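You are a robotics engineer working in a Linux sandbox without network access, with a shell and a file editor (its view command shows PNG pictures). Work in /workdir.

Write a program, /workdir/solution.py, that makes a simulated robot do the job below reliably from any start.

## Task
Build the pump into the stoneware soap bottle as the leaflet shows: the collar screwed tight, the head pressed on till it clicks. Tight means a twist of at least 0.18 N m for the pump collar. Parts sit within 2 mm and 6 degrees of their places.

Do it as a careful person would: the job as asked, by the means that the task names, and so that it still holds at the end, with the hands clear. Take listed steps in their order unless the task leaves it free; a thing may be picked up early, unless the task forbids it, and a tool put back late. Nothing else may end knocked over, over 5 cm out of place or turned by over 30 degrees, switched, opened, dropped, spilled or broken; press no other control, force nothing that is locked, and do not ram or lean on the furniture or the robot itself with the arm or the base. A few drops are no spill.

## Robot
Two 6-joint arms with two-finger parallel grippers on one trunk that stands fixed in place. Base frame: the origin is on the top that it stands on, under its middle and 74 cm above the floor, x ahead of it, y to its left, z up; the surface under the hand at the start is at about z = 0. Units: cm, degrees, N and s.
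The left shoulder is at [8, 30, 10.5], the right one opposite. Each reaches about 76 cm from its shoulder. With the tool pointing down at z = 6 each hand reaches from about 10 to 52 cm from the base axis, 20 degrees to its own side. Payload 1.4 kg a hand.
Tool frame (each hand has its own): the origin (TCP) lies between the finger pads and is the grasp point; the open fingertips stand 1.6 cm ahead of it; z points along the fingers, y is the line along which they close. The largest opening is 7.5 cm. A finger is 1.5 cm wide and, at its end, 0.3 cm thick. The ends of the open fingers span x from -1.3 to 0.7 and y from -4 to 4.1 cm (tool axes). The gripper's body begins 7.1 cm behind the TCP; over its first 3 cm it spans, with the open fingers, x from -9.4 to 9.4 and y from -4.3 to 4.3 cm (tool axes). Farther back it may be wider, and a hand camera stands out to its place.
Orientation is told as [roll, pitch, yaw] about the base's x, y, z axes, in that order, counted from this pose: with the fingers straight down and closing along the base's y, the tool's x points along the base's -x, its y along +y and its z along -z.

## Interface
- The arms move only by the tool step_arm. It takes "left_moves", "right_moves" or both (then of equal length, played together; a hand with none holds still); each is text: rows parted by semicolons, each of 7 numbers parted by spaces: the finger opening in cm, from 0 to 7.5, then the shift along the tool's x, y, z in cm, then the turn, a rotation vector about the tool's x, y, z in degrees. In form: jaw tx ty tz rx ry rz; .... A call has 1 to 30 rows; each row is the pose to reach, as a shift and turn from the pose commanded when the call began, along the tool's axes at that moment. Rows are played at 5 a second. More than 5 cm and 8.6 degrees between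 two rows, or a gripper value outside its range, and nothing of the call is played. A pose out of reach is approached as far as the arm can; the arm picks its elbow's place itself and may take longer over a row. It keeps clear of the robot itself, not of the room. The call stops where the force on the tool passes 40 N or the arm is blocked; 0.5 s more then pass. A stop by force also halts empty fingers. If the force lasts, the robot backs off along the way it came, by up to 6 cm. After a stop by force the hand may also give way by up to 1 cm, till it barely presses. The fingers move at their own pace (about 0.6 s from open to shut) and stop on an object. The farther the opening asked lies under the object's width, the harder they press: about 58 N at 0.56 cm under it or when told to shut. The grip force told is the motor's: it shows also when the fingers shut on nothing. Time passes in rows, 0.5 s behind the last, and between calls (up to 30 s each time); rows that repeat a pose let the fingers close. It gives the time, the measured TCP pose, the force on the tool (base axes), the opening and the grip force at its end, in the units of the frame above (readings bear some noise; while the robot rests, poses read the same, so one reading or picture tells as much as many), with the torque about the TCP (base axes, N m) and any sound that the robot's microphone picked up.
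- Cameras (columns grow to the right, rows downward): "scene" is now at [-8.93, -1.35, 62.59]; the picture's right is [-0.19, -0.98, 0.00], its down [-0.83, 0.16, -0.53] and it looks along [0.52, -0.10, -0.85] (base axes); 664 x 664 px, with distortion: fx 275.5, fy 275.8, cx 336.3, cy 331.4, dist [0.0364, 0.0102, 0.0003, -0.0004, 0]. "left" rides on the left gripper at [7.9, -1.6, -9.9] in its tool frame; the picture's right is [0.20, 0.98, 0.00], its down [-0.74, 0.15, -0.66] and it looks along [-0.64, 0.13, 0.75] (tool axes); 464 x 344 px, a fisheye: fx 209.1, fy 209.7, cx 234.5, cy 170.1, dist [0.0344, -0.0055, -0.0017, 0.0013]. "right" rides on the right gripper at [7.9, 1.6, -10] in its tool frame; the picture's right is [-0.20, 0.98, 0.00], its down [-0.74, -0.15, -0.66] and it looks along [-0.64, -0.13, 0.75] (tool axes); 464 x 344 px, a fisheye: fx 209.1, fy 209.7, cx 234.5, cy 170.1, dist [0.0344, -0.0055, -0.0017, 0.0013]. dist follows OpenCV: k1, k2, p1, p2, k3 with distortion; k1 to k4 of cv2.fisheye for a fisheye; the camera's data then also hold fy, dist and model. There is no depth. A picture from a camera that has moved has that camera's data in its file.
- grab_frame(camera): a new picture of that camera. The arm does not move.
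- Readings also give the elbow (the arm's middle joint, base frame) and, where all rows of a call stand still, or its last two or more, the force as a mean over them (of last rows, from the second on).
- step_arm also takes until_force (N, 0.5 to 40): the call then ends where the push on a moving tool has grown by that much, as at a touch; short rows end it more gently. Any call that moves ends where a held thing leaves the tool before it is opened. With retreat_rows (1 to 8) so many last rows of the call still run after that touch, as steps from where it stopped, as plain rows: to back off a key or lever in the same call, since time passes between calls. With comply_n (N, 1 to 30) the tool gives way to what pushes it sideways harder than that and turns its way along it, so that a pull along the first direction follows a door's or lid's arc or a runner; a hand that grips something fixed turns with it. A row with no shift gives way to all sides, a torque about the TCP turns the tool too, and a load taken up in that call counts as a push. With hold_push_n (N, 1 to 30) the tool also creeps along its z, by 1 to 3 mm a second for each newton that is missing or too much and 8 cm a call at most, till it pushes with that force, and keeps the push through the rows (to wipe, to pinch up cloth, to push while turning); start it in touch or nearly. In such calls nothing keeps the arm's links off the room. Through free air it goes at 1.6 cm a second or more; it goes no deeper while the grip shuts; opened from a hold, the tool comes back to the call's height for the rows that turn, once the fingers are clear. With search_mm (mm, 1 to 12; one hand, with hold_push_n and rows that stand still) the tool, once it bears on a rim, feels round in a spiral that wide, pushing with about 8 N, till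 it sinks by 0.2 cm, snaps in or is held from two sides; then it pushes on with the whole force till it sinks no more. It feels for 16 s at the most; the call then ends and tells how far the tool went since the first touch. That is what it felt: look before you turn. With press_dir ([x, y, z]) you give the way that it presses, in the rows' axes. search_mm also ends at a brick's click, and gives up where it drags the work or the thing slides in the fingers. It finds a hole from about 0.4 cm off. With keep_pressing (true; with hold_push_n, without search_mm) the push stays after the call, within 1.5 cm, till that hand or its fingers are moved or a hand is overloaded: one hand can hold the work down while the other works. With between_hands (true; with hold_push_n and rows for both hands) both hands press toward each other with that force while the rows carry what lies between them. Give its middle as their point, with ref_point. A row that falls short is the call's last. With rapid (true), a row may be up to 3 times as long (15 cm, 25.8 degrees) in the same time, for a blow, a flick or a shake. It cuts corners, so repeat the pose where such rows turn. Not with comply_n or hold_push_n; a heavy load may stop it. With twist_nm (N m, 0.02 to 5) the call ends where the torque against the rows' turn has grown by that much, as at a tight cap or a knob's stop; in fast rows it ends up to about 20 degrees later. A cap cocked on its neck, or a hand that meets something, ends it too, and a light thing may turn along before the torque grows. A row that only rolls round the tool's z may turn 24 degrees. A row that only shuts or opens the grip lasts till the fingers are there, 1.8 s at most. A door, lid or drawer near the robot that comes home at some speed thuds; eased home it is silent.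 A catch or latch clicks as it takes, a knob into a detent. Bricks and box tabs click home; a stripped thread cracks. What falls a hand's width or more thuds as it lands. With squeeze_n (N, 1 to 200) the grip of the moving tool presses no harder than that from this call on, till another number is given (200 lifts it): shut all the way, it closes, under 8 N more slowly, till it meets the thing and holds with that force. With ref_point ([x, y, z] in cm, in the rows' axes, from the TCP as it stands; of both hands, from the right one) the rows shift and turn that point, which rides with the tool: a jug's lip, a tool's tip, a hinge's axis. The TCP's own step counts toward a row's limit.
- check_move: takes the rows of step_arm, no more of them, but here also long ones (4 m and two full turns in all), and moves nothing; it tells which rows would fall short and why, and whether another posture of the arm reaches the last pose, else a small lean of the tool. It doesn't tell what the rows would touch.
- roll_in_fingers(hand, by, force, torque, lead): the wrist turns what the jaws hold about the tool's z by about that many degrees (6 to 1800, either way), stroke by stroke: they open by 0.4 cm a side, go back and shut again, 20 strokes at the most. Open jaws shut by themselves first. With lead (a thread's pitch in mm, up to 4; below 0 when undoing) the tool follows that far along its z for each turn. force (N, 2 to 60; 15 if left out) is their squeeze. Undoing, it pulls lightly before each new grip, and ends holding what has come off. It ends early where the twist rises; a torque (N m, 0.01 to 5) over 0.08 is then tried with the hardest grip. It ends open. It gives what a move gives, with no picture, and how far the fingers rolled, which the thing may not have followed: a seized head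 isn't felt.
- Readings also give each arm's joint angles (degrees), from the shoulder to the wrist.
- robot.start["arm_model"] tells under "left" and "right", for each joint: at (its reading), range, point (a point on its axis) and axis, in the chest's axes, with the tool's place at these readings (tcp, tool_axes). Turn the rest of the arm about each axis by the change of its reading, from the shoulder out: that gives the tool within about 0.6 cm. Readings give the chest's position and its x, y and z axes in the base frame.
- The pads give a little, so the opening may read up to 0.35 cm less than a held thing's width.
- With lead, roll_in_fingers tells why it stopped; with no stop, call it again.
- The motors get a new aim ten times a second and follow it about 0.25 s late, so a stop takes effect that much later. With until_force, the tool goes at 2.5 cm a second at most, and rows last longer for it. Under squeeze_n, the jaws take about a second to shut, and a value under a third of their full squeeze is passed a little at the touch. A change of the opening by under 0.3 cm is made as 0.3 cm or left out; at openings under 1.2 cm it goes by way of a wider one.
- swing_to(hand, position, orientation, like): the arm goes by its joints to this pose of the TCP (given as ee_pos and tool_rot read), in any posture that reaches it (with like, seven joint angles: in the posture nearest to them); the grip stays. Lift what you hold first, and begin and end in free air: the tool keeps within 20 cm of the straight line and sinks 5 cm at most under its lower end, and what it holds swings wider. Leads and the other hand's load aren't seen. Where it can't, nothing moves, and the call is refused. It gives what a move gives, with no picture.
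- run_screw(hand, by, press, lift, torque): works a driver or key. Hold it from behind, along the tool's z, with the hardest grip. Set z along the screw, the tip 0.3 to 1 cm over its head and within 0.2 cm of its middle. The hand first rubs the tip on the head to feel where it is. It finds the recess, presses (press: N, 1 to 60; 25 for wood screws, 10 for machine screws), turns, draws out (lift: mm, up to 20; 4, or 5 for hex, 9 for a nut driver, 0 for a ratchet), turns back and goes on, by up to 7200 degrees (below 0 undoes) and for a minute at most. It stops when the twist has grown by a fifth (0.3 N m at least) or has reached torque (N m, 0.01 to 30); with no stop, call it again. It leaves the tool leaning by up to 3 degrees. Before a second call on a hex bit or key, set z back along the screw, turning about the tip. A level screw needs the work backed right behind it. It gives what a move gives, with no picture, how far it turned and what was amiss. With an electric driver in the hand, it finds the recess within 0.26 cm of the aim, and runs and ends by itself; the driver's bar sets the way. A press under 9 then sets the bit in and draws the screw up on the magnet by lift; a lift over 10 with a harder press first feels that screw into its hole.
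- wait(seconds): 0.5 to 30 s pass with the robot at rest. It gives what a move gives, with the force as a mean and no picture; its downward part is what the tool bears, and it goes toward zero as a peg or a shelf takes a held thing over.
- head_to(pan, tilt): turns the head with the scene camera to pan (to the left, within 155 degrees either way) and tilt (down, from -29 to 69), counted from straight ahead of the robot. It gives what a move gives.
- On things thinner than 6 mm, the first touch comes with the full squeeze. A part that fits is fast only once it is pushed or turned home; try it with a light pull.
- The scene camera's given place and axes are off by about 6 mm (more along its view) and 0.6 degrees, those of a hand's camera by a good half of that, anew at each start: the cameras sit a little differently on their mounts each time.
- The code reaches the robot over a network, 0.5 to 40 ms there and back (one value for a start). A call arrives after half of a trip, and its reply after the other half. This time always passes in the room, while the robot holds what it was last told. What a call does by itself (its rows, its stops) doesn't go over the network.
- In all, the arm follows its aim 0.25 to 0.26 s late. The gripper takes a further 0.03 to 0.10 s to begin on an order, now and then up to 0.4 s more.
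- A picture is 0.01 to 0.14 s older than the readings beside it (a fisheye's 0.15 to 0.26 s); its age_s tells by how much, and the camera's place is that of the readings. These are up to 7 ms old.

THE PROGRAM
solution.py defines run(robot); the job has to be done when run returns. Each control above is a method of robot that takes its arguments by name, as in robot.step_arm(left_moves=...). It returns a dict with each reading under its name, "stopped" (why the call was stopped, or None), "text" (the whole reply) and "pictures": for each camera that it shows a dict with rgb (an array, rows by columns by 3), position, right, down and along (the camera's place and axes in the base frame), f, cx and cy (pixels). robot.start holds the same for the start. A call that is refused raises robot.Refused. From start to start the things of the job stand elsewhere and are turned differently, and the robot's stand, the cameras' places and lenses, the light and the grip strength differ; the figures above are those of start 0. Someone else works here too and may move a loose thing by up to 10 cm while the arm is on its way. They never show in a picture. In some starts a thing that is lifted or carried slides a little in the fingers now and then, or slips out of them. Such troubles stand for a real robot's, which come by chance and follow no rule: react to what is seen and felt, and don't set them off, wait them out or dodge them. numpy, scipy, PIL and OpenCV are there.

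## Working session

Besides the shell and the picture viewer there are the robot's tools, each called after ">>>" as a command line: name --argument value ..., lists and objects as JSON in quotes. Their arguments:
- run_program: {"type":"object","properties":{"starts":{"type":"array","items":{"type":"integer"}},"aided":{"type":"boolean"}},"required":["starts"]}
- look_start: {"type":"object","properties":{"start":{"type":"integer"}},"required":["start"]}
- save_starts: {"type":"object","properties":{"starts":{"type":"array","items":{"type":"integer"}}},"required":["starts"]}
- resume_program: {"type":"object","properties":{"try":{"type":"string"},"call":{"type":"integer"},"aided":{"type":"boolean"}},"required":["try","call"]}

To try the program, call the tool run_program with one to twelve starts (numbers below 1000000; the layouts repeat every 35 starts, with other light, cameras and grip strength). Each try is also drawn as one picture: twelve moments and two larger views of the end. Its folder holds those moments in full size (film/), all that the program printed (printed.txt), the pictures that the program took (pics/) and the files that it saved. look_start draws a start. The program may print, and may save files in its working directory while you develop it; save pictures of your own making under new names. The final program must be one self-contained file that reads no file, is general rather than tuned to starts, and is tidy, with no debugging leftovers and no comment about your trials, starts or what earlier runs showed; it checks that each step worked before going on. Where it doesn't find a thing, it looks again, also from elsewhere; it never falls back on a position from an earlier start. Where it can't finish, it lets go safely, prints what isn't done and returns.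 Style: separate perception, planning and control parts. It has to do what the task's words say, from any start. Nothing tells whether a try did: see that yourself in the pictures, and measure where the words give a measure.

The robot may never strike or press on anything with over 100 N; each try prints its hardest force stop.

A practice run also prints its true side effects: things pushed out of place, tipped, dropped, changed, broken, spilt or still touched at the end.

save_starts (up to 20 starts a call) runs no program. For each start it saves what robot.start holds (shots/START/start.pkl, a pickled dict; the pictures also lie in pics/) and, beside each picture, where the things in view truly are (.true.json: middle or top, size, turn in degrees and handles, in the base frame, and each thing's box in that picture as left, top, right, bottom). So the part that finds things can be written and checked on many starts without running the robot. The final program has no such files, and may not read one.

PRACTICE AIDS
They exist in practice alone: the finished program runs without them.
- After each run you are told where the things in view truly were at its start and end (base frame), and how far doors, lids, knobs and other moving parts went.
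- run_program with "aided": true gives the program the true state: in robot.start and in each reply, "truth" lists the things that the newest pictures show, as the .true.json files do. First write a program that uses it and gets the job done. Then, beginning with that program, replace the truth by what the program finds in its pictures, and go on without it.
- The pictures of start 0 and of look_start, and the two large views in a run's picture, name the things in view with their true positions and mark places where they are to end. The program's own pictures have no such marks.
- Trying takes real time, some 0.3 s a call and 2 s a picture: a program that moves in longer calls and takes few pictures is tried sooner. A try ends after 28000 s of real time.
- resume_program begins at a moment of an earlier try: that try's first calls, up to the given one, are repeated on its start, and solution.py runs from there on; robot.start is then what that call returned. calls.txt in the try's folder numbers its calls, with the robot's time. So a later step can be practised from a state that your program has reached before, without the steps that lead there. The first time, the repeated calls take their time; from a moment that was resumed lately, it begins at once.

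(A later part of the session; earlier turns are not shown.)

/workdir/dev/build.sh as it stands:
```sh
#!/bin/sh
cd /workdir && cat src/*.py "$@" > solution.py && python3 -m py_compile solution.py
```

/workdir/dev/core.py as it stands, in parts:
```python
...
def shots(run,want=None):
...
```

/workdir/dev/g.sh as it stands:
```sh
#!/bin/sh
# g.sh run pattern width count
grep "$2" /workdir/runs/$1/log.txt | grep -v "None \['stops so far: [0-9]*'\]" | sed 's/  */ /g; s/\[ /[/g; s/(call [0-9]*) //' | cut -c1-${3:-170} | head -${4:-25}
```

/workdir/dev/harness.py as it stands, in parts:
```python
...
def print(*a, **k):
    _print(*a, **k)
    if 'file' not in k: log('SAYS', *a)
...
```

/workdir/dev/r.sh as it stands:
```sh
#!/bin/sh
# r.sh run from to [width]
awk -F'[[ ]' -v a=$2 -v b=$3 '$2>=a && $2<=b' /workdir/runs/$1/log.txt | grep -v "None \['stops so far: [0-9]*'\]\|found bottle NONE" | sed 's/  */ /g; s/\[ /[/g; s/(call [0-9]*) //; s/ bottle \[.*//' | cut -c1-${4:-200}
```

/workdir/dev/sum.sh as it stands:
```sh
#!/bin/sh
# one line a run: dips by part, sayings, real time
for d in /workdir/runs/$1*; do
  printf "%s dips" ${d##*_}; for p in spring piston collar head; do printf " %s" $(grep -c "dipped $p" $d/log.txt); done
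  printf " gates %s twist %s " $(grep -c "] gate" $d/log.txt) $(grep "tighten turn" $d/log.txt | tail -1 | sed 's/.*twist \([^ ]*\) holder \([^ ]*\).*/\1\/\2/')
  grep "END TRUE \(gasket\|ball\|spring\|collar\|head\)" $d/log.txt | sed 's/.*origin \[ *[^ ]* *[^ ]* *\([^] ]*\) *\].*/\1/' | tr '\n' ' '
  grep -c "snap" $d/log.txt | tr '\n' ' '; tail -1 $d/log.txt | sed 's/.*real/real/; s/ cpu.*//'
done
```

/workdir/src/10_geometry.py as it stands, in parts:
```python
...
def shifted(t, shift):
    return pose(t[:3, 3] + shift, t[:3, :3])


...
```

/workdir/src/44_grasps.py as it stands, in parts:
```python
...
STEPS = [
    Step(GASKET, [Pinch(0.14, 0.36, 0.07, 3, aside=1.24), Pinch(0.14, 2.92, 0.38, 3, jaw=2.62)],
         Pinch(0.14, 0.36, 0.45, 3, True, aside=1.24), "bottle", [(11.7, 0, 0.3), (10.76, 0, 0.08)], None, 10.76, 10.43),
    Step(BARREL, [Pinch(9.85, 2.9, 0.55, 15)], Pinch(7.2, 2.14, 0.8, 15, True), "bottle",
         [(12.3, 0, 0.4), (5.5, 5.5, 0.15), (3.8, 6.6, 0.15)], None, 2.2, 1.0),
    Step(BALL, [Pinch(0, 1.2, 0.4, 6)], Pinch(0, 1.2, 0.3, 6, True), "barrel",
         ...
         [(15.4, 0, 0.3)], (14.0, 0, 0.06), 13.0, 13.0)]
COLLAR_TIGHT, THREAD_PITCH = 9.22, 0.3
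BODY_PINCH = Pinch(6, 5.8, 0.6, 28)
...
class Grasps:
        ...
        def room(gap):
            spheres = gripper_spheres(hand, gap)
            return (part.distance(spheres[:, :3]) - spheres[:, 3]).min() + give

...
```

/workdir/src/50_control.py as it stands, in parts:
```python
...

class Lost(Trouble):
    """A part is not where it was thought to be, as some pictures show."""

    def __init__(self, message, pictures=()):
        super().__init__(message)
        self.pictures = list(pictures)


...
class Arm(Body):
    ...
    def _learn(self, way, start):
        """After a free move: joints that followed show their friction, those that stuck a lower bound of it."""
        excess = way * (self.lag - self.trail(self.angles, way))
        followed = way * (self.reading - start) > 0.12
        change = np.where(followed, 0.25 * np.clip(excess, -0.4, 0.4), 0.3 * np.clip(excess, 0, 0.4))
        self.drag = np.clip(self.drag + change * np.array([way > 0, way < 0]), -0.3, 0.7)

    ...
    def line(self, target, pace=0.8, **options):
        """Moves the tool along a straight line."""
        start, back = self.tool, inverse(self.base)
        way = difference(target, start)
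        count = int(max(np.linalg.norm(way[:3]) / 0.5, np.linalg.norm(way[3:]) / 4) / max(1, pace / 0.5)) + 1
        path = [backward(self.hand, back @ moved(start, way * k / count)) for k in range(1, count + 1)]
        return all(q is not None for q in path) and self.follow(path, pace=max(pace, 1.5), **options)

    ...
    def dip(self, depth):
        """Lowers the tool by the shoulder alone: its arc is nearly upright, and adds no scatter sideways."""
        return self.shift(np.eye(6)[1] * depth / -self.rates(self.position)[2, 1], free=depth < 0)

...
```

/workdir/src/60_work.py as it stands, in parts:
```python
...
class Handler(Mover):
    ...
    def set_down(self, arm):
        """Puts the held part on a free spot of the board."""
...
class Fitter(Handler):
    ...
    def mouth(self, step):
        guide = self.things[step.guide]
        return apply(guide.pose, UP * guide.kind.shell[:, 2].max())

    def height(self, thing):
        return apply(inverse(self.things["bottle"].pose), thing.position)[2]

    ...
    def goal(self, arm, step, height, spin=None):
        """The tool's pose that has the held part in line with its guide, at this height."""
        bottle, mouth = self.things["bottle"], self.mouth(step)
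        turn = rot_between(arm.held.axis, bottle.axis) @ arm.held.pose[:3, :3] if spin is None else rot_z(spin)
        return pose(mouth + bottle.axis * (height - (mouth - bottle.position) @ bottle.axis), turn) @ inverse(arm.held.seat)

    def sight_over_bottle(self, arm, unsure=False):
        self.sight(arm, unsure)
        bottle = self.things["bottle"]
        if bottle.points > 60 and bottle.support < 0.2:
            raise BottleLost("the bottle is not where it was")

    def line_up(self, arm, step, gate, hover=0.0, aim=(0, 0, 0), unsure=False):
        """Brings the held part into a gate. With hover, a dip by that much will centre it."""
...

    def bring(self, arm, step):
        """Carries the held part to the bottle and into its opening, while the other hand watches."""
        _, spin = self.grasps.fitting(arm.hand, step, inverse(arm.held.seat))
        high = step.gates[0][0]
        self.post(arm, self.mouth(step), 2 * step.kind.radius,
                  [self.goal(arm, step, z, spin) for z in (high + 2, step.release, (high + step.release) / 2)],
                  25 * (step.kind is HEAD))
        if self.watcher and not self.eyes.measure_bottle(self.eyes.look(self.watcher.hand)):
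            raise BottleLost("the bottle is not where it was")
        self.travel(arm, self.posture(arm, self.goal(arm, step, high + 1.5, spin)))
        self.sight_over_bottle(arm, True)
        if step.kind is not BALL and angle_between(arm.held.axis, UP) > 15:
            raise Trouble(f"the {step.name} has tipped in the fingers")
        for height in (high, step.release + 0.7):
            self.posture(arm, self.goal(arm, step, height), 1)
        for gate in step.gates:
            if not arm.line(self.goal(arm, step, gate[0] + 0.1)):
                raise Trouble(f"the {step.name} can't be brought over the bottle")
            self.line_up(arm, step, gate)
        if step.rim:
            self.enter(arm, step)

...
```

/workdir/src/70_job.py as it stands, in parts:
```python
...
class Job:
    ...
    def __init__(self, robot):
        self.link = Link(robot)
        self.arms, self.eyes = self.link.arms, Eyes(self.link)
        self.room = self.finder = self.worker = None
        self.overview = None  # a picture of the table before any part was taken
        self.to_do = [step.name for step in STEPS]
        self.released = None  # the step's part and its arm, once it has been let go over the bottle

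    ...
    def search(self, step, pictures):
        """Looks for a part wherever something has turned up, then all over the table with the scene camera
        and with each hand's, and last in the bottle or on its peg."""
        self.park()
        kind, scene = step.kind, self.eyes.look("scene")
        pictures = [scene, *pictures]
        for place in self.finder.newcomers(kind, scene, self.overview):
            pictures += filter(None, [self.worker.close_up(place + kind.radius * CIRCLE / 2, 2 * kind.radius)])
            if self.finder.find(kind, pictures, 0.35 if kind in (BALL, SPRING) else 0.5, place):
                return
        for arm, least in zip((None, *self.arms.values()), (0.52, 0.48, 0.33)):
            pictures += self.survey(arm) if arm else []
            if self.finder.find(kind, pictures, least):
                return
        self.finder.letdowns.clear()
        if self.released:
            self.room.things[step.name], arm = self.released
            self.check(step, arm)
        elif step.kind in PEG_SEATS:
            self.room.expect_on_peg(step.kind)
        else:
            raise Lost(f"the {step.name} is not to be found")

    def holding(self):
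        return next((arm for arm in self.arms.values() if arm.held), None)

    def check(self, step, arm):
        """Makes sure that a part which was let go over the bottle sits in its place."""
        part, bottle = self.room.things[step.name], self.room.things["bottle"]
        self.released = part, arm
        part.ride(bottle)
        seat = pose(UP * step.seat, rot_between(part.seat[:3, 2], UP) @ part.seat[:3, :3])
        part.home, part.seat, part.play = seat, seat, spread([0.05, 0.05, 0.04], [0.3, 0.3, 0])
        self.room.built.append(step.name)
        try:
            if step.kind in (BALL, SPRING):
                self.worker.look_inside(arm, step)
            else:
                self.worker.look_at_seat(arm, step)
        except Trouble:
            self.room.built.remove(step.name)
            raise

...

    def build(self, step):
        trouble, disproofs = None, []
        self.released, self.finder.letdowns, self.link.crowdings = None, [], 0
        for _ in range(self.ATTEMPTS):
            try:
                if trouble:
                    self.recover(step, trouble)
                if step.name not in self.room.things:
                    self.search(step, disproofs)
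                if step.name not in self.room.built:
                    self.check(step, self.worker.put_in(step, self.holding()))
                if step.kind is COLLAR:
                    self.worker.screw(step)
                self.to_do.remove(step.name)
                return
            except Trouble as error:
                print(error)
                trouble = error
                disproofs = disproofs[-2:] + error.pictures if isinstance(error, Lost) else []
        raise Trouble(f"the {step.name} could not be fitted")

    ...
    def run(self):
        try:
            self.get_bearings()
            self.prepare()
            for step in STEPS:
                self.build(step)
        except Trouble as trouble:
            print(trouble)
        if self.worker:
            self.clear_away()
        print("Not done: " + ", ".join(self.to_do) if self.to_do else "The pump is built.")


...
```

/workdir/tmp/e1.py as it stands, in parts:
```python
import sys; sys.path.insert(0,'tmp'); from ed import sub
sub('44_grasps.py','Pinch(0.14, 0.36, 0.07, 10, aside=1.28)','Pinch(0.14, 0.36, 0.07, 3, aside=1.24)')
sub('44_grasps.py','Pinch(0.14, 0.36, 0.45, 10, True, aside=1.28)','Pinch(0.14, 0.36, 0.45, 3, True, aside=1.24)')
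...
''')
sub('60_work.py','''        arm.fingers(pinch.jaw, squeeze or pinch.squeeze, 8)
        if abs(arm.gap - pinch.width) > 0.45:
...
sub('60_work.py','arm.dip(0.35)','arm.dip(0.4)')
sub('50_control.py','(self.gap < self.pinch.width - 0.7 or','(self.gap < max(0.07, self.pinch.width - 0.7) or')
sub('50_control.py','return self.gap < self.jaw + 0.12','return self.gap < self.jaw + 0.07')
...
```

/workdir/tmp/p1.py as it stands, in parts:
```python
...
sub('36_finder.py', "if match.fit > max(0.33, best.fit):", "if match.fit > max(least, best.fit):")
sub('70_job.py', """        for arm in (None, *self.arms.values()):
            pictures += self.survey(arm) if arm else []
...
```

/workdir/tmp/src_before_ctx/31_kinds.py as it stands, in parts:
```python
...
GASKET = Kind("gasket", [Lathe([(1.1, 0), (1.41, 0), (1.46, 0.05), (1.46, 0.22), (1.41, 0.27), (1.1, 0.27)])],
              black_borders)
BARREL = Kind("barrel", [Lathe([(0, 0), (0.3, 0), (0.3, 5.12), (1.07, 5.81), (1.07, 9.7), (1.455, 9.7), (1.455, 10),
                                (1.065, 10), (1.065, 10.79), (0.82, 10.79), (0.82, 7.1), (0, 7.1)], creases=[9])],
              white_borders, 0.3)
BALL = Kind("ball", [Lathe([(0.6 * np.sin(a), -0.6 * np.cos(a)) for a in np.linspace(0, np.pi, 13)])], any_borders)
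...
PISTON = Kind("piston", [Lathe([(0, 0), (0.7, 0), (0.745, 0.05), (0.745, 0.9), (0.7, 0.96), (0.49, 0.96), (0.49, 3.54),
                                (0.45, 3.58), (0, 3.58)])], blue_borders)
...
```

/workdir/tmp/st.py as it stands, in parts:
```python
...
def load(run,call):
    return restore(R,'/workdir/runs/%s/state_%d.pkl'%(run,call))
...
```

```bash
cd /workdir && python3 - <<'E'
import sys; sys.path.insert(0,'tmp'); from ed import sub
sub('50_control.py','''class Lost(Trouble):''','''class Undone(Trouble):
    """The part that was built in last has left its place."""


class Lost(Trouble):''')
sub('50_control.py','-0.3, 0.7)','-0.3, 0.9)')
sub('60_work.py','''    def bring(self, arm, step):''','''    def catch_gasket(self, arm, step):
        """Dips the barrel's shoulder into a gasket that lies off the middle of the neck, and draws it there."""
        aim = (self.things["gasket"].position - self.mouth(step)) * [1, 1, 0]
        if np.linalg.norm(aim) > 0.12:
            arm.line(shifted(self.goal(arm, step, BARREL_IN_GASKET + 0.9), aim))
            self.line_up(arm, step, (BARREL_IN_GASKET + 0.25, 5.8, 0.08), 0.65, aim)
            arm.dip(self.height(arm.held) - BARREL_IN_GASKET)
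            arm.line(self.goal(arm, step, BARREL_IN_GASKET))

    def bring(self, arm, step):''')
sub('60_work.py','''        self.sight_over_bottle(arm, True)
        if step.kind is not BALL and''','''        self.sight_over_bottle(arm, True)
        last = self.things[self.room.built[-1]]
        if last.kind in (GASKET, PISTON) and last.points > 60 and last.support < 0.2:
            raise Undone(f"the {last.kind.name} is no longer in its place")
        if step.kind is not BALL and''')
sub('60_work.py','''        for gate in step.gates:
            if not arm.line''','''        for gate in step.gates:
            if step.kind is BARREL and gate[0] < BARREL_IN_GASKET:
                self.catch_gasket(arm, step)
            if not arm.line''')
sub('44_grasps.py','COLLAR_TIGHT, THREAD_PITCH = 9.22, 0.3','BARREL_IN_GASKET, COLLAR_TIGHT, THREAD_PITCH = 4.65, 9.22, 0.3')
sub('70_job.py','''        self.released = None  # the step's part and its arm, once it has been let go over the bottle''','''        self.released = {}  # the parts that have been let go over the bottle, each with its arm''')
sub('70_job.py','''        if self.released:
            self.room.things[step.name], arm = self.released''','''        if step.name in self.released:
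            self.room.things[step.name], arm = self.released[step.name]''')
sub('70_job.py','self.released = part, arm','self.released[step.name] = part, arm')
sub('70_job.py','''        self.released, self.finder.letdowns, self.link.crowdings = None, [], 0''','''        self.finder.letdowns, self.link.crowdings = [], 0''')
sub('70_job.py','''            except Trouble as error:
                print(error)
                trouble = error''','''            except Undone as error:
                print(error)
                return self.go_back()
            except Trouble as error:
                print(error)
                trouble = error''')
sub('70_job.py','''    def build(self, step):''','''    def go_back(self):
        """Puts down what is held, so that the step before can be taken anew."""
        self.to_do.insert(0, self.room.built.pop())
        del self.room.things[self.to_do[0]]
        self.worker.set_down(self.holding())

    def build(self, step):''')
sub('70_job.py','''            for step in STEPS:
                self.build(step)
''','''            for _ in range(2 * len(STEPS)):
                if self.to_do:
                    self.build(STEPS[-len(self.to_do)])
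''')
E
sh dev/r.sh 041_start152 38 400 170 | grep "SAYS\|found\|WAY\|DROPPED\|newcomer" | head -40
```

```text
[38 60s] found barrel fit 0.73 at [42.98 -1.55 1.56] t91 err [0.21 0.03 -0.01] T90
[38 60s] found spring fit 0.73 at [16.76 -2.63 1.23] t6 err [0.03 0.04 0.02]
[41 68s] WAY gasket cost 0.2 right 1 lean 15 open 4.22 cpu 16
[53 90s] DROPPED gasket [27.71 5.52 19.21]
[54 92s] SAYS the gasket has slipped out of the fingers
[60 100s] newcomer gasket [28.83 5.39 1.6 ] 0.19092663
[63 105s] found gasket NONE
[63 105s] newcomer gasket [22.85 0.36 1.6 ] 0.056544963
[66 112s] found gasket NONE
[66 112s] newcomer gasket [25.23 5.17 1.6 ] 0.01881199
[66 112s] newcomer gasket [26.25 1.37 1.6 ] 0.00021125823
[66 112s] found gasket NONE
[78 138s] found gasket NONE
[90 167s] found gasket fit 0.37 at [27.95 6.04 1.96] t33 err [0.05 0.54 -0.23] T44
[93 174s] SAYS the gasket is not where it was seen
[98 182s] newcomer gasket [29.63 5.59 1.6 ] 0.13
[101 187s] found gasket NONE
[101 187s] newcomer gasket [26.03 5.37 1.6 ] 0.09
[104 192s] found gasket NONE
[104 192s] newcomer gasket [22.85 0.36 1.6 ] 0.05
[107 197s] found gasket NONE
[107 197s] newcomer gasket [15.65 1.33 0.4 ] 0.0
[107 197s] found gasket NONE
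[119 225s] found gasket NONE
[131 252s] found gasket fit 0.33 at [10.13 -31.77 0.1 ] t5 err [-17.71 -37.24 -2.06] T44
[134 262s] SAYS no hand can get at the gasket
[139 290s] newcomer gasket [29.63 5.59 1.6 ] 0.13
[142 295s] found gasket NONE
[142 295s] newcomer gasket [26.03 5.37 1.6 ] 0.09
[145 300s] found gasket NONE
[145 300s] newcomer gasket [22.85 0.36 1.6 ] 0.06
[148 304s] found gasket NONE
[148 304s] newcomer gasket [26.25 1.37 1.6 ] 0.0
[148 304s] found gasket NONE
[159 329s] found gasket NONE
[172 360s] found gasket fit 0.34 at [10.08 -31.51 0.1 ] t5 err [-17.75 -36.98 -2.06] T44
[178 374s] SAYS no hand can get at the gasket
[183 397s] newcomer gasket [29.63 5.59 1.6 ] 0.13
[186 402s] found gasket NONE
[186 402s] newcomer gasket [26.03 5.37 1.6 ] 0.09
```

```bash
cd /workdir && sh dev/build.sh dev/harness.py && grep -n "released" src/70_job.py
```

```text
18:        self.released = {}  # the parts that have been let go over the bottle, each with its arm
106:        if step.name in self.released:
107:            self.room.things[step.name], arm = self.released[step.name]
120:        self.released[step.name] = part, arm
```

>>> run_program --starts '[212,213,226,231,243,260,241,244]' --aided true

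```text
start 212: the program ran to its end; ended at 1118 s after 709 calls; force stops 0; side effects: none; picture: runs/042_start212/film.png
truly, at the start (base frame, cm): stoneware bottle middle [35.9, 0.1, 6.4], turned -110.0 degrees; neck gasket middle [27.5, 4.5, 2.3], turned -90.0 degrees; pump barrel middle [43.4, 17.4, 1.5], turned 101.0 degrees; pump spring middle [24.8, 8.7, 2.3], turned -130.0 degrees; pump piston middle [35.0, -13.7, 3.0], turned 125.0 degrees; pump collar middle [49.7, 5.7, 1.9], turned 85.0 degrees; pump head middle [27.3, -25.9, 1.1], turned 75.0 degrees; blue work board middle [33.0, -3.0, 2.4], turned -90.0 degrees; salts carton middle [54.5, 55.5, 1.0], turned -175.0 degrees; soap pump leaflet middle [63.6, -2.9, 13.3], turned -86.0 degrees; lavender soap middle [54.0, 63.5, 1.1], turned 175.0 degrees; nail brush middle [66.0, 55.5, 1.1], turned 170.0 degrees; gift box leaflet middle [35.1, 70.0, 13.3], turned 90.0 degrees; upper deck middle [18.5, 65.0, 1.0], turned -90.0 degrees; boat funnel middle [9.5, 58.5, 2.2], turned -90.0 degrees; balm tin middle [65.5, 63.5, 1.0], turned 90.0 degrees
truly, at the end (base frame, cm): stoneware bottle middle [36.0, 0.1, 6.4], turned -116.0 degrees; pump piston middle [36.0, 0.1, 13.4], turned 37.0 degrees; pump collar middle [36.0, 0.1, 11.9], turned -79.0 degrees; pump head middle [37.1, 1.2, 15.3], turned 135.0 degrees; blue work board middle [33.0, -3.0, 2.4], turned -90.0 degrees; upper deck middle [18.5, 65.0, 1.0], turned -90.0 degrees; gift box leaflet middle [35.1, 70.0, 13.3], turned 90.0 degrees; salts carton middle [54.5, 55.5, 1.0], turned -175.0 degrees
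The pump is built.

start 213: the program ran to its end; ended at 1027 s after 661 calls; force stops 0; side effects: none; picture: runs/042_start213/film.png
truly, at the start (base frame, cm): stoneware bottle middle [30.5, -13.8, 6.4], turned -137.0 degrees; neck gasket middle [22.5, -1.1, 2.3], turned -91.0 degrees; pump barrel middle [19.5, 8.3, 2.3], turned 153.0 degrees; valve ball middle [21.8, -16.6, 2.9], turned -91.0 degrees; pump spring middle [40.2, 3.3, 2.3], turned 56.0 degrees; pump piston middle [27.3, 1.7, 3.0], turned -179.0 degrees; pump collar middle [12.1, -2.4, 2.0], turned 164.0 degrees; pump head middle [45.5, -9.7, 1.1], turned -9.0 degrees; salts carton middle [49.5, 50.5, 1.0], turned -175.0 degrees; blue work board middle [27.9, -8.7, 2.4], turned -91.0 degrees; soap pump leaflet middle [56.2, -3.2, 13.3], turned -88.0 degrees; nail brush middle [61.0, 50.5, 1.1], turned 170.0 degrees; lavender soap middle [49.0, 58.5, 1.1], turned 175.0 degrees; gift box leaflet middle [30.1, 65.0, 13.3], turned 90.0 degrees; balm tin middle [60.5, 58.5, 1.0], turned 90.0 degrees; upper deck middle [13.5, 60.0, 1.0], turned -90.0 degrees
truly, at the end (base frame, cm): stoneware bottle middle [30.6, -13.8, 6.4], turned -140.0 degrees; pump piston middle [30.6, -13.8, 13.4], turned 52.0 degrees; pump collar middle [30.6, -13.8, 11.9], turned -39.0 degrees; pump head middle [30.6, -12.3, 15.3], turned -179.0 degrees; blue work board middle [27.9, -8.7, 2.4], turned -91.0 degrees; salts carton middle [49.5, 50.5, 1.0], turned -175.0 degrees; gift box leaflet middle [30.1, 65.0, 13.3], turned 90.0 degrees; upper deck middle [13.5, 60.0, 1.0], turned -90.0 degrees; lavender soap middle [49.0, 58.5, 1.1], turned 175.0 degrees; soap pump leaflet middle [56.2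, -3.2, 13.3], turned -88.0 degrees; nail brush middle [61.0, 50.5, 1.1], turned 170.0 degrees
the piston has slipped out of the fingers
The pump is built.

start 226: the program ran to its end; ended at 1601 s after 986 calls; force stops 0; side effects: none; picture: runs/042_start226/film.png
truly, at the start (base frame, cm): stoneware bottle middle [40.8, -3.5, 6.4], turned 79.0 degrees; neck gasket middle [27.0, 7.1, 2.3], turned -92.0 degrees; pump barrel middle [27.9, 11.6, 2.2], turned 94.0 degrees; valve ball middle [25.9, -8.4, 2.9], turned -92.0 degrees; pump spring middle [48.2, -15.7, 1.1], turned -176.0 degrees; pump piston middle [36.8, 7.6, 3.0], turned -101.0 degrees; pump collar middle [22.7, -23.0, 1.8], turned -176.0 degrees; pump head middle [42.7, 11.7, 2.3], turned 27.0 degrees; salts carton middle [54.5, 55.5, 1.0], turned -175.0 degrees; blue work board middle [32.2, -0.6, 2.4], turned -92.0 degrees; soap pump leaflet middle [61.7, 3.8, 13.3], turned -89.0 degrees; lavender soap middle [54.0, 63.5, 1.1], turned 175.0 degrees; nail brush middle [66.0, 55.5, 1.1], turned 170.0 degrees; gift box leaflet middle [35.1, 70.0, 13.3], turned 90.0 degrees; upper deck middle [18.5, 65.0, 1.0], turned -90.0 degrees; balm tin middle [65.5, 63.5, 1.0], turned 90.0 degrees
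truly, at the end (base frame, cm): stoneware bottle middle [40.7, -3.5, 6.4], turned 75.0 degrees; pump piston middle [40.7, -3.5, 13.4], turned -168.0 degrees; pump collar middle [40.7, -3.5, 11.9], turned -112.0 degrees; pump head middle [42.0, -4.3, 15.3], turned 59.0 degrees; blue work board middle [32.2, -0.6, 2.4], turned -92.0 degrees; upper deck middle [18.5, 65.0, 1.0], turned -90.0 degrees; salts carton middle [54.5, 55.5, 1.0], turned -175.0 degrees; gift box leaflet middle [35.1, 70.0, 13.3], turned 90.0 degrees
the fingers did not get hold of the head
the fingers did not get hold of the head
the fingers did not get hold of the head
the fingers did not get hold of the head
the fingers did not get hold of the head
the fingers did not get hold of the head
The pump is built.

start 231: the program ran to its end; ended at 1043 s after 641 calls; force stops 0; side effects: none; picture: runs/042_start231/film.png
truly, at the start (base frame, cm): stoneware bottle middle [35.8, -5.2, 6.4], turned 74.0 degrees; neck gasket middle [26.7, 6.4, 2.3], turned -90.0 degrees; pump barrel middle [44.1, -6.9, 2.2], turned -48.0 degrees; valve ball middle [26.2, -9.1, 2.9], turned -90.0 degrees; pump spring middle [45.3, 0.1, 2.3], turned 113.0 degrees; pump piston middle [32.3, 7.6, 3.0], turned 157.0 degrees; pump collar middle [45.4, -15.8, 2.7], turned 178.0 degrees; pump head middle [16.4, -16.2, 1.4], turned -87.0 degrees; salts carton middle [54.5, 55.5, 1.0], turned -175.0 degrees; blue work board middle [32.2, -1.2, 2.4], turned -90.0 degrees; soap pump leaflet middle [65.2, -7.8, 13.3], turned -89.0 degrees; lavender soap middle [54.0, 63.5, 1.1], turned 175.0 degrees; nail brush middle [66.0, 55.5, 1.1], turned 170.0 degrees; gift box leaflet middle [35.1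, 70.0, 13.3], turned 90.0 degrees; upper deck middle [18.5, 65.0, 1.0], turned -90.0 degrees; boat funnel middle [9.5, 58.5, 2.2], turned -90.0 degrees
truly, at the end (base frame, cm): stoneware bottle middle [35.9, -5.1, 6.4], turned 73.0 degrees; pump piston middle [35.9, -5.1, 13.4], turned 94.0 degrees; pump collar middle [35.9, -5.1, 11.9], turned -88.0 degrees; pump head middle [35.9, -6.6, 15.3], turned 1.0 degrees; blue work board middle [32.2, -1.2, 2.4], turned -90.0 degrees; upper deck middle [18.5, 65.0, 1.0], turned -90.0 degrees; salts carton middle [54.5, 55.5, 1.0], turned -175.0 degrees; gift box leaflet middle [35.1, 70.0, 13.3], turned 90.0 degrees
The pump is built.

start 243: the program ran to its end; ended at 951 s after 567 calls; force stops 0; side effects: none; picture: runs/042_start243/film.png
truly, at the start (base frame, cm): stoneware bottle middle [35.4, 2.7, 6.4], turned -164.0 degrees; neck gasket middle [21.7, 9.5, 2.3], turned -92.0 degrees; pump barrel middle [25.5, 19.2, 2.3], turned 154.0 degrees; valve ball middle [20.8, -6.0, 2.9], turned -92.0 degrees; pump spring middle [15.6, 8.7, 2.3], turned 43.0 degrees; pump piston middle [31.8, 10.4, 3.0], turned -96.0 degrees; pump collar middle [37.8, -18.3, 2.7], turned -38.0 degrees; pump head middle [18.8, -22.9, 0.8], turned -14.0 degrees; blue work board middle [27.0, 1.9, 2.4], turned -92.0 degrees; soap pump leaflet middle [58.1, 1.4, 13.3], turned -91.0 degrees; salts carton middle [49.5, 60.5, 1.0], turned -175.0 degrees; nail brush middle [61.0, 60.5, 1.1], turned 170.0 degrees; lavender soap middle [49.0, 68.5, 1.1], turned 175.0 degrees
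truly, at the end (base frame, cm): stoneware bottle middle [35.8, 3.0, 6.4], turned -168.0 degrees; pump piston middle [35.8, 3.0, 13.4], turned -163.0 degrees; pump collar middle [35.8, 3.0, 11.9], turned -74.0 degrees; pump head middle [36.9, 4.1, 15.3], turned 132.0 degrees; blue work board middle [27.0, 1.9, 2.4], turned -92.0 degrees; salts carton middle [49.5, 60.5, 1.0], turned -175.0 degrees; soap pump leaflet middle [58.1, 1.4, 13.3], turned -91.0 degrees
the spring is not where it was seen
The pump is built.

start 260: the program ran to its end; ended at 1099 s after 702 calls; force stops 0; side effects: none; picture: runs/042_start260/film.png
truly, at the start (base frame, cm): stoneware bottle middle [34.1, 2.4, 6.4], turned -30.0 degrees; neck gasket middle [27.8, 14.4, 2.3], turned -94.0 degrees; pump barrel middle [42.0, -5.6, 2.2], turned -2.0 degrees; pump spring middle [16.4, 13.0, 0.7], turned -82.0 degrees; pump piston middle [34.5, 17.1, 3.0], turned -122.0 degrees; pump collar middle [21.5, -14.6, 2.0], turned 53.0 degrees; pump head middle [21.8, 23.5, 2.3], turned -135.0 degrees; blue work board middle [32.7, 6.6, 2.4], turned -94.0 degrees; soap pump leaflet middle [60.5, 1.0, 13.3], turned -87.0 degrees; salts carton middle [54.5, 65.5, 1.0], turned -175.0 degrees
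truly, at the end (base frame, cm): stoneware bottle middle [34.1, 2.5, 6.4], turned -33.0 degrees; pump piston middle [34.1, 2.4, 13.4], turned 177.0 degrees; pump collar middle [34.1, 2.5, 11.9], turned 64.0 degrees; pump head middle [34.5, 3.9, 15.4], turned 166.0 degrees; blue work board middle [32.8, 6.6, 2.4], turned -94.0 degrees
the spring does not go in
The pump is built.

start 241: the program ran to its end; ended at 1037 s after 643 calls; force stops 0; side effects: none; picture: runs/042_start241/film.png
truly, at the start (base frame, cm): stoneware bottle middle [40.4, -8.0, 6.4], turned -15.0 degrees; neck gasket middle [27.5, 4.5, 2.3], turned -90.0 degrees; pump barrel middle [26.3, 17.8, 1.5], turned -118.0 degrees; valve ball middle [27.0, -11.0, 2.9], turned -90.0 degrees; pump spring middle [42.5, 18.2, 1.1], turned 114.0 degrees; pump piston middle [33.6, -10.0, 3.0], turned 128.0 degrees; pump collar middle [20.4, -8.0, 2.7], turned 120.0 degrees; pump head middle [13.7, -18.8, 1.1], turned 31.0 degrees; blue work board middle [33.0, -3.0, 2.4], turned -90.0 degrees; salts carton middle [54.5, 55.5, 1.0], turned -175.0 degrees; soap pump leaflet middle [62.4, -1.2, 13.3], turned -89.0 degrees; lavender soap middle [54.0, 63.5, 1.1], turned 175.0 degrees; nail brush middle [66.0, 55.5, 1.1], turned 170.0 degrees; gift box leaflet middle [35.1, 70.0, 13.3], turned 90.0 degrees; upper deck middle [18.5, 65.0, 1.0], turned -90.0 degrees; boat funnel middle [9.5, 58.5, 2.2], turned -90.0 degrees
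truly, at the end (base frame, cm): stoneware bottle middle [40.1, -8.1, 6.4], turned -16.0 degrees; pump piston middle [40.1, -8.1, 13.4], turned 85.0 degrees; pump collar middle [40.1, -8.1, 11.9], turned 112.0 degrees; pump head middle [41.0, -6.8, 15.3], turned 148.0 degrees; blue work board middle [33.0, -3.0, 2.4], turned -90.0 degrees; upper deck middle [18.5, 65.0, 1.0], turned -90.0 degrees; salts carton middle [54.5, 55.5, 1.0], turned -175.0 degrees; gift box leaflet middle [35.1, 70.0, 13.3], turned 90.0 degrees
the fingers did not get hold of the head
The pump is built.

start 244: the program ran to its end; ended at 982 s after 625 calls; force stops 0; side effects: none; picture: runs/042_start244/film.png
truly, at the start (base frame, cm): stoneware bottle middle [36.3, 1.9, 6.4], turned 129.0 degrees; neck gasket middle [22.6, 13.5, 2.3], turned -89.0 degrees; pump barrel middle [16.6, 18.2, 2.2], turned -177.0 degrees; valve ball middle [22.5, -2.1, 2.9], turned -89.0 degrees; pump spring middle [17.1, -3.5, 2.3], turned 148.0 degrees; pump piston middle [24.0, 9.1, 3.0], turned -134.0 degrees; pump collar middle [13.0, 2.7, 2.1], turned 35.0 degrees; pump head middle [39.5, -12.3, 2.3], turned 25.0 degrees; soap pump leaflet middle [59.2, 13.3, 13.3], turned -82.0 degrees; blue work board middle [28.3, 6.1, 2.4], turned -89.0 degrees; salts carton middle [49.5, 65.5, 1.0], turned -175.0 degrees; nail brush middle [61.0, 65.5, 1.1], turned 170.0 degrees
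truly, at the end (base frame, cm): stoneware bottle middle [28.1, 3.5, 6.4], turned 91.0 degrees; pump piston middle [28.2, 3.5, 13.4], turned 174.0 degrees; pump collar middle [28.1, 3.5, 11.9], turned -171.0 degrees; pump head middle [27.8, 2.0, 15.3], turned -14.0 degrees; blue work board middle [28.3, 6.1, 2.4], turned -89.0 degrees; soap pump leaflet middle [59.2, 13.3, 13.3], turned -82.0 degrees
the bottle has been moved
The pump is built.
```

```bash
cd /workdir && sh dev/sum.sh 042; ls tmp/*.png | head -40; python3 - <<'E'
import pickle,cv2,numpy as np
S=pickle.load(open('runs/041_start147/shots.pkl','rb'))
a=cv2.imdecode(S[76]['png'],1)[110:260,60:260]; a=cv2.resize(a,None,fx=4,fy=4,interpolation=cv2.INTER_CUBIC)
b=cv2.imread('start0/pics/000_scene.png'); print(b.shape)
b=cv2.resize(b[130:280,230:430],None,fx=4,fy=4,interpolation=cv2.INTER_CUBIC)
cv2.imwrite('tmp/v.png',np.hstack([a,b]))
E
```

```text
start212 dips 1 1 1 1 gates 34 twist 0.421/-0.371 10.46 7.6 8.3 9.23 13. 1 real 2480 s
start213 dips 1 1 1 1 gates 26 twist 0.438/-0.397 10.46 7.6 8.3 9.23 13. 1 real 2315 s
start226 dips 1 1 1 1 gates 27 twist 0.429/-0.396 10.46 7.6 8.3 9.23 13. 1 real 3355 s
start231 dips 1 1 1 1 gates 26 twist 0.468/-0.401 10.46 7.6 8.3 9.23 13. 1 real 2507 s
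start241 dips 1 1 1 1 gates 20 twist 0.454/-0.390 10.46 7.6 8.3 9.23 13. 1 real 2260 s
start243 dips 1 2 1 1 gates 21 twist 0.493/-0.485 10.46 7.6 8.3 9.23 13. 1 real 2042 s
start244 dips 1 1 1 1 gates 27 twist 0.445/-0.354 10.46 7.6 8.3 9.23 13. 1 real 2474 s
start260 dips 5 1 1 1 gates 29 twist 0.466/-0.423 10.46 7.6 8.3 9.23 13.1 1 real 2608 s
tmp/009_start25.png
tmp/009_start31.png
tmp/a.png
tmp/b.png
tmp/o.png
tmp/o1.png
tmp/o2.png
tmp/v.png
tmp/v2.png
(664, 664, 3)
```

View /workdir/tmp/v.png

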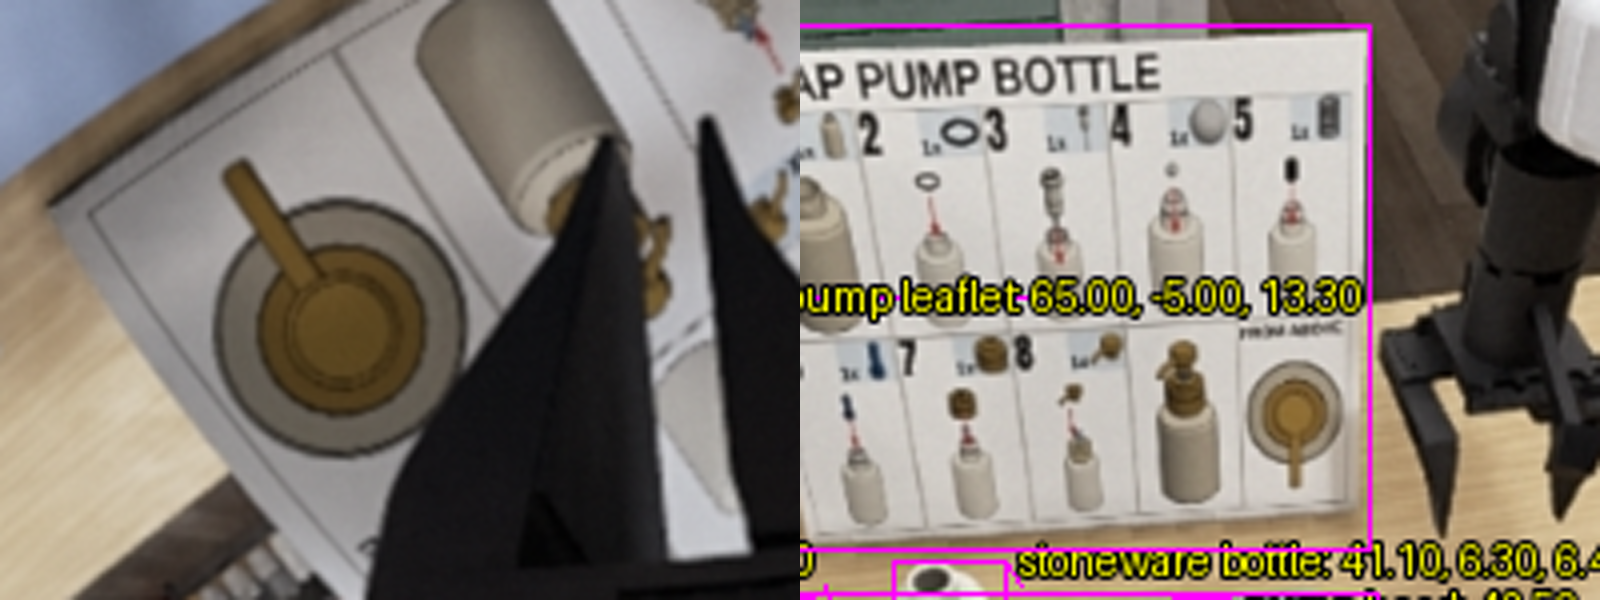

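```bash
cd /workdir && ls shots/0 shots/0/pics 2>/dev/null; python3 -c "
import json,glob
f=glob.glob('shots/0/**/*scene*.true.json',recursive=True)[0]
d=json.load(open(f))
print(type(d), list(d)[:5] if isinstance(d,dict) else len(d))
for t in (d if isinstance(d,list) else d.get('things',[])):
    if any(k in t['name'] for k in ('bottle','head','board','collar')): print(t)
"; python3 -c "
import cv2
a=cv2.imread('/workdir/runs/042_start212/film.png'); print(a.shape)
cv2.imwrite('/workdir/tmp/v.png',a[-int(a.shape[0]*0.45):])"
```

```text
shots/0:
pics
start.pkl

shots/0/pics:
000_left.json
000_left.png
000_left.true.json
000_right.json
000_right.png
000_right.true.json
000_scene.json
000_scene.png
000_scene.true.json
<class 'dict'> ['time_s', 'things']
{'name': 'stoneware bottle', 'centre': [41.1, 6.3, 6.4], 'size': [5.8, 5.8, 10.4], 'yaw': -39.0, 'tilt': 0, 'foot_top_z': [1.2, 11.6], 'box': [253, 270, 281, 309]}
{'name': 'pump collar', 'centre': [36.7, -20.5, 2.1], 'size': [3.7, 3.7, 2.9], 'yaw': -13.0, 'tilt': 22, 'foot_top_z': [-0.1, 4.2], 'box': [361, 289, 378, 306]}
{'name': 'pump head', 'centre': [42.5, -10.1, 2.3], 'size': [2.6, 5.7, 2.2], 'yaw': 113.0, 'tilt': 0, 'foot_top_z': [1.2, 3.4], 'box': [323, 279, 337, 295]}
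{'name': 'blue work board', 'centre': [33.4, 1.8, 2.4], 'size': [40.0, 28.0, 4.8], 'yaw': -96.0, 'tilt': 0, 'foot_top_z': [0.0, 4.8], 'box': [204, 278, 374, 379]}
(1000, 1280, 3)
```

View /workdir/tmp/v.png

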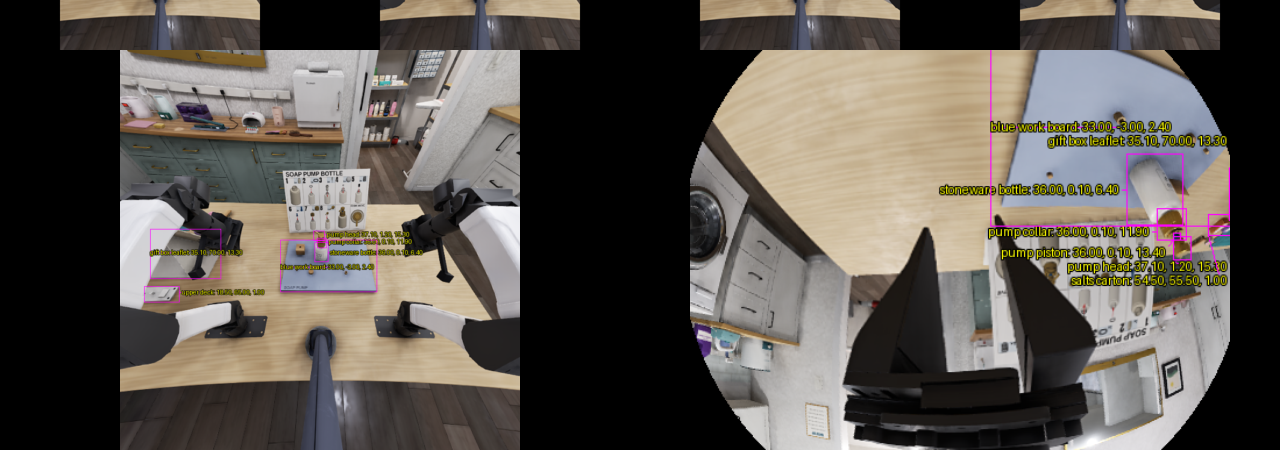

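```bash
cd /workdir && sh dev/g.sh 042_start226 "WAY head\|before grip head\|gripped head\|SAYS\|found head\|| head" 175 200 | sed 's/ lag \[.*//; s/pics \[[^]]*\]//' | tail -n +3 | head -52; sh dev/g.sh 042_start241 "WAY head\|before grip head\|gripped head\|SAYS" 150
```

```text
[594 952s] measured #77  | head 0.71/126 t0.1 err [0.1 0.07 -0. ]
[594 952s] WAY head cost 9.3 left 0 lean 0 open 3.8600000000000003 cpu 124
[598 965s] measured #78  | head 0.66/70 t0.2 err [0.03 0.03 -0.05]
[607 977s] before grip head pad off [-0.3 0.21 2.43] gap 3.82 q [-25. 43. -28. 77. -0. 7.]
[609 982s] SAYS the fingers did not get hold of the head
[615 992s] measured #79  | head 0.64/132 t0.5 err [0.03 0.05 -0. ]
[615 992s] WAY head cost 9.6 left 0 lean 0 open 3.8600000000000003 cpu 131
[619 1005s] measured #80  | head 0.75/98 t0.6 err [0.03 0.02 -0.02]
[628 1016s] before grip head pad off [0.05 0.04 2.48] gap 3.9 q [-17. 31. -9. 67. -1. -75.]
[630 1021s] SAYS the fingers did not get hold of the head
[639 1033s] found head NONE
[642 1037s] found head NONE
[645 1041s] found head NONE
[650 1049s] found head NONE
[650 1049s] found head NONE
[662 1072s] found head fit 0.79 at [43.87 13.07 1.62] t31 err [0.28 0.18 0.35]
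[665 1077s] measured #81  | head 0.77/150 t0.4 err [0.11 0.11 -0.01]
[665 1077s] WAY head cost 9.3 left 0 lean 0 open 3.8600000000000003 cpu 149
[669 1089s] measured #82  | head 0.72/78 t0.7 err [0.03 0.06 -0.04]
[678 1100s] before grip head pad off [-0.24 -0.02 2.46] gap 3.87 q [-25. 41. -25. 74. -1. 7.]
[680 1106s] SAYS the fingers did not get hold of the head
[689 1118s] found head NONE
[692 1122s] found head NONE
[695 1126s] found head NONE
[700 1134s] found head NONE
[700 1134s] found head NONE
[712 1160s] found head fit 0.79 at [43.12 12.75 1.23] t3 err [0.11 0.08 0.02]
[715 1167s] measured #83  | head 0.75/119 t0.1 err [0.07 0.07 -0. ]
[718 1172s] measured #84  | head 0.73/250 t0.5 err [0.06 0.03 -0.03]
[718 1172s] WAY head cost 9.6 left 0 lean 0 open 3.8600000000000003 cpu 167
[722 1186s] measured #85  | head 0.69/81 t0.6 err [0.02 0.04 -0.05]
[731 1198s] before grip head pad off [-0.38 0.15 2.42] gap 3.9 q [-25. 43. -29. 77. -2. 8.]
[733 1204s] SAYS the fingers did not get hold of the head
[742 1218s] found head NONE
[745 1221s] found head NONE
[748 1225s] found head NONE
[753 1233s] found head NONE
[753 1233s] found head NONE
[765 1253s] found head fit 0.61 at [43.44 12.93 1.41] t15 err [0.15 0.15 0.2 ]
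[768 1260s] measured #86  | head 0.70/110 t0.1 err [0.06 -0.05 -0.01]
[768 1260s] WAY head cost 9.5 left 0 lean 0 open 3.8600000000000003 cpu 184
[772 1273s] measured #87  | head 0.73/79 t0.4 err [0.01 -0.01 -0.04]
[781 1285s] before grip head pad off [-0.16 -0.06 2.42] gap 3.9 q [-25. 43. -29. 77. -1. 7.]
[783 1291s] SAYS the fingers did not get hold of the head
[792 1304s] found head NONE
[795 1307s] found head NONE
[798 1312s] found head NONE
[803 1320s] found head NONE
[803 1320s] found head fit 0.52 at [41.53 12.38 2.57] t93 err [-0.96 -0.19 0.97]
[806 1327s] measured #88  | head 0.54/98 t21.4 err [-0.05 -0.01 -0.03]
[810 1336s] measured #89  | head 0.70/251 t0.5 err [0.06 0.09 -0.02]
[810 1336s] WAY head cost 9.4 left 0 lean 0 open 3.8600000000000003 cpu 201
[536 861s] WAY head cost 5.3 right spare lean 180 open 3.0 cpu 104
[540 871s] WAY head cost 3.6 right spare lean 180 open 3.0 cpu 108
[547 886s] before grip head pad off [0.02 -0.01 -0.08] gap 3.05 q [38. -18. 53. 57. 1. 33.] lag [-0.1 0.32 0.09 -0.02 0.13 -0.39]
[549 890s] SAYS the fingers did not get hold of the head
[559 906s] WAY head cost 3.9 right spare lean 180 open 3.0 cpu 114
[565 921s] before grip head pad off [0.06 -0.05 -0.04] gap 2.98 q [38. -21. 54. 58. 1. 37.] lag [0.55 0.5 0.09 -0.31 -0.09 0.18]
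[566 924s] gripped head pad off [0.06 -0.06 -0.04] gap 1.6 q [38. -21. 54. 58. 0. 37.] lag [0.56 0.5 0.09 -0.32 -0.08 0.18]
[596 967s] before grip head pad off [-0.02 -0.07 0.05] gap 3.75 q [-8. -37. 68. -26. -49. -80.] lag [0.15 -0.11 -0.01 -1.19 0.69 -0. ]
[597 970s] gripped head pad off [0.13 -0.02 0.04] gap 2.48 q [-8. -37. 68. -26. -48. -80.] lag [0.19 -0.04 -0.03 -1.2 0.2 -0. ]
[643 1037s] SAYS The pump is built.
```

```bash
cd /workdir && sh dev/r.sh 042_start226 810 900 150 | grep "WAY head\|before grip head\|gripped head\|SAYS\|handover" ; python3 - <<'E'
import pickle,cv2,numpy as np
S=pickle.load(open('runs/042_start226/shots.pkl','rb'))
ids=[i for i,s in enumerate(S) if s['call'] in (590,594,598,619) and s['camera']!='scene']
print(ids)
ims=[cv2.resize(cv2.imdecode(S[i]['png'],1)[40:260,110:360],None,fx=2,fy=2,interpolation=cv2.INTER_CUBIC) for i in ids]
cv2.imwrite('tmp/v.png',np.hstack(ims))
E
grep -h "WAY head\|before grip head" runs/024_start16/log.txt runs/033_start51/log.txt | cut -c1-120
```

```text
[810 1336s] WAY head cost 9.4 left 0 lean 0 open 3.8600000000000003 cpu 201
[824 1367s] before grip head pad off [0.03 0.19 -0.28] gap 3.9 q [-17. 34. -8. 64. -1. -74.] lag [-0.09 -1.77 -0.1 0.17 -1.7 0.2 ]
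[825 1370s] gripped head pad off [0.18 0.37 -0.21] gap 2.47 q [-17. 34. -8. 64. -1. -74.] lag [-0.24 -1.63 -0.11 0.34 -1.91 -0.01]
[828 1374s] handover 0.77 [37.63 -8.23 17.94]
[853 1412s] before grip head pad off [-0.01 -0.03 -0.08] gap 2.91 q [10. -5. 58. -35. 49. 107.] lag [-0.09 0.04 -0.13 -1.77 0.19 0.13]
[854 1416s] gripped head pad off [0.03 -0.04 0.07] gap 1.59 q [10. -5. 58. -36. 49. 107.] lag [-0.08 0.05 -0.11 -1.26 0.19 0.13]
[861 1422s] handover 0.77 [31.81 -12.24 16.44]
[883 1452s] before grip head pad off [-7.39 12.81 -8.24] gap 3.77 q [-91. 26. 36. -39. 64. -108.] lag [-0.47 0.85 0.89 -0.09 0.52 -0.52]
[885 1458s] SAYS the fingers did not get hold of the head
[894 1469s] handover 0.51 [24. -11.61 12.53]
[205, 207, 211]
[709 1166s] WAY head cost 9.4 left 0 lean 15 open 3.8600000000000003 cpu 158
[717 1181s] before grip head pad off [ 0.02 -0.04 -0.01] gap 3.84 q [-19.  37. -13.  63. -11.  -4.] lag [-0.04  0.11  0.
[737 1217s] before grip head pad off [ 0.08  0.06 -0.09] gap 2.9 q [ 30. -17.  61. -27.  49.  31.] lag [-0.01  0.08  0.1
[758 1254s] before grip head pad off [-0.06 -0.06  0.04] gap 3.79 q [ -4.   1.  48.  12. -58. -62.] lag [-0.48  0.92  0.
[599 1074s] WAY head cost 9.7 left 0 lean 0 open 3.8600000000000003 cpu 306
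[616 1114s] WAY head cost 9.6 left 0 lean 0 open 3.8600000000000003 cpu 318
[626 1134s] WAY head cost 9.6 left 0 lean 0 open 3.8600000000000003 cpu 326
[637 1158s] WAY head cost 9.6 left 0 lean 0 open 3.8600000000000003 cpu 333
[647 1179s] WAY head cost 10.8 left 0 lean 0 open 3.3600000000000003 cpu 339
[657 1196s] WAY head cost 9.7 left 0 lean 0 open 3.8600000000000003 cpu 346
[670 1225s] WAY head cost 9.9 left 0 lean 0 open 3.8600000000000003 cpu 355
[680 1244s] WAY head cost 9.5 left 0 lean 0 open 3.8600000000000003 cpu 363
[690 1262s] WAY head cost 9.2 left 0 lean 0 open 3.8600000000000003 cpu 370
[700 1281s] WAY head cost 9.4 left 0 lean 0 open 3.8600000000000003 cpu 377
[714 1311s] WAY head cost 9.7 left 0 lean 0 open 3.8600000000000003 cpu 386
[724 1328s] WAY head cost 10.2 left 0 lean 0 open 3.3600000000000003 cpu 394
[735 1352s] WAY head cost 9.7 left 0 lean 0 open 3.8600000000000003 cpu 401
[745 1372s] WAY head cost 9.9 left 0 lean 0 open 3.8600000000000003 cpu 408
[755 1389s] WAY head cost 9.8 left 0 lean 0 open 3.8600000000000003 cpu 416
```

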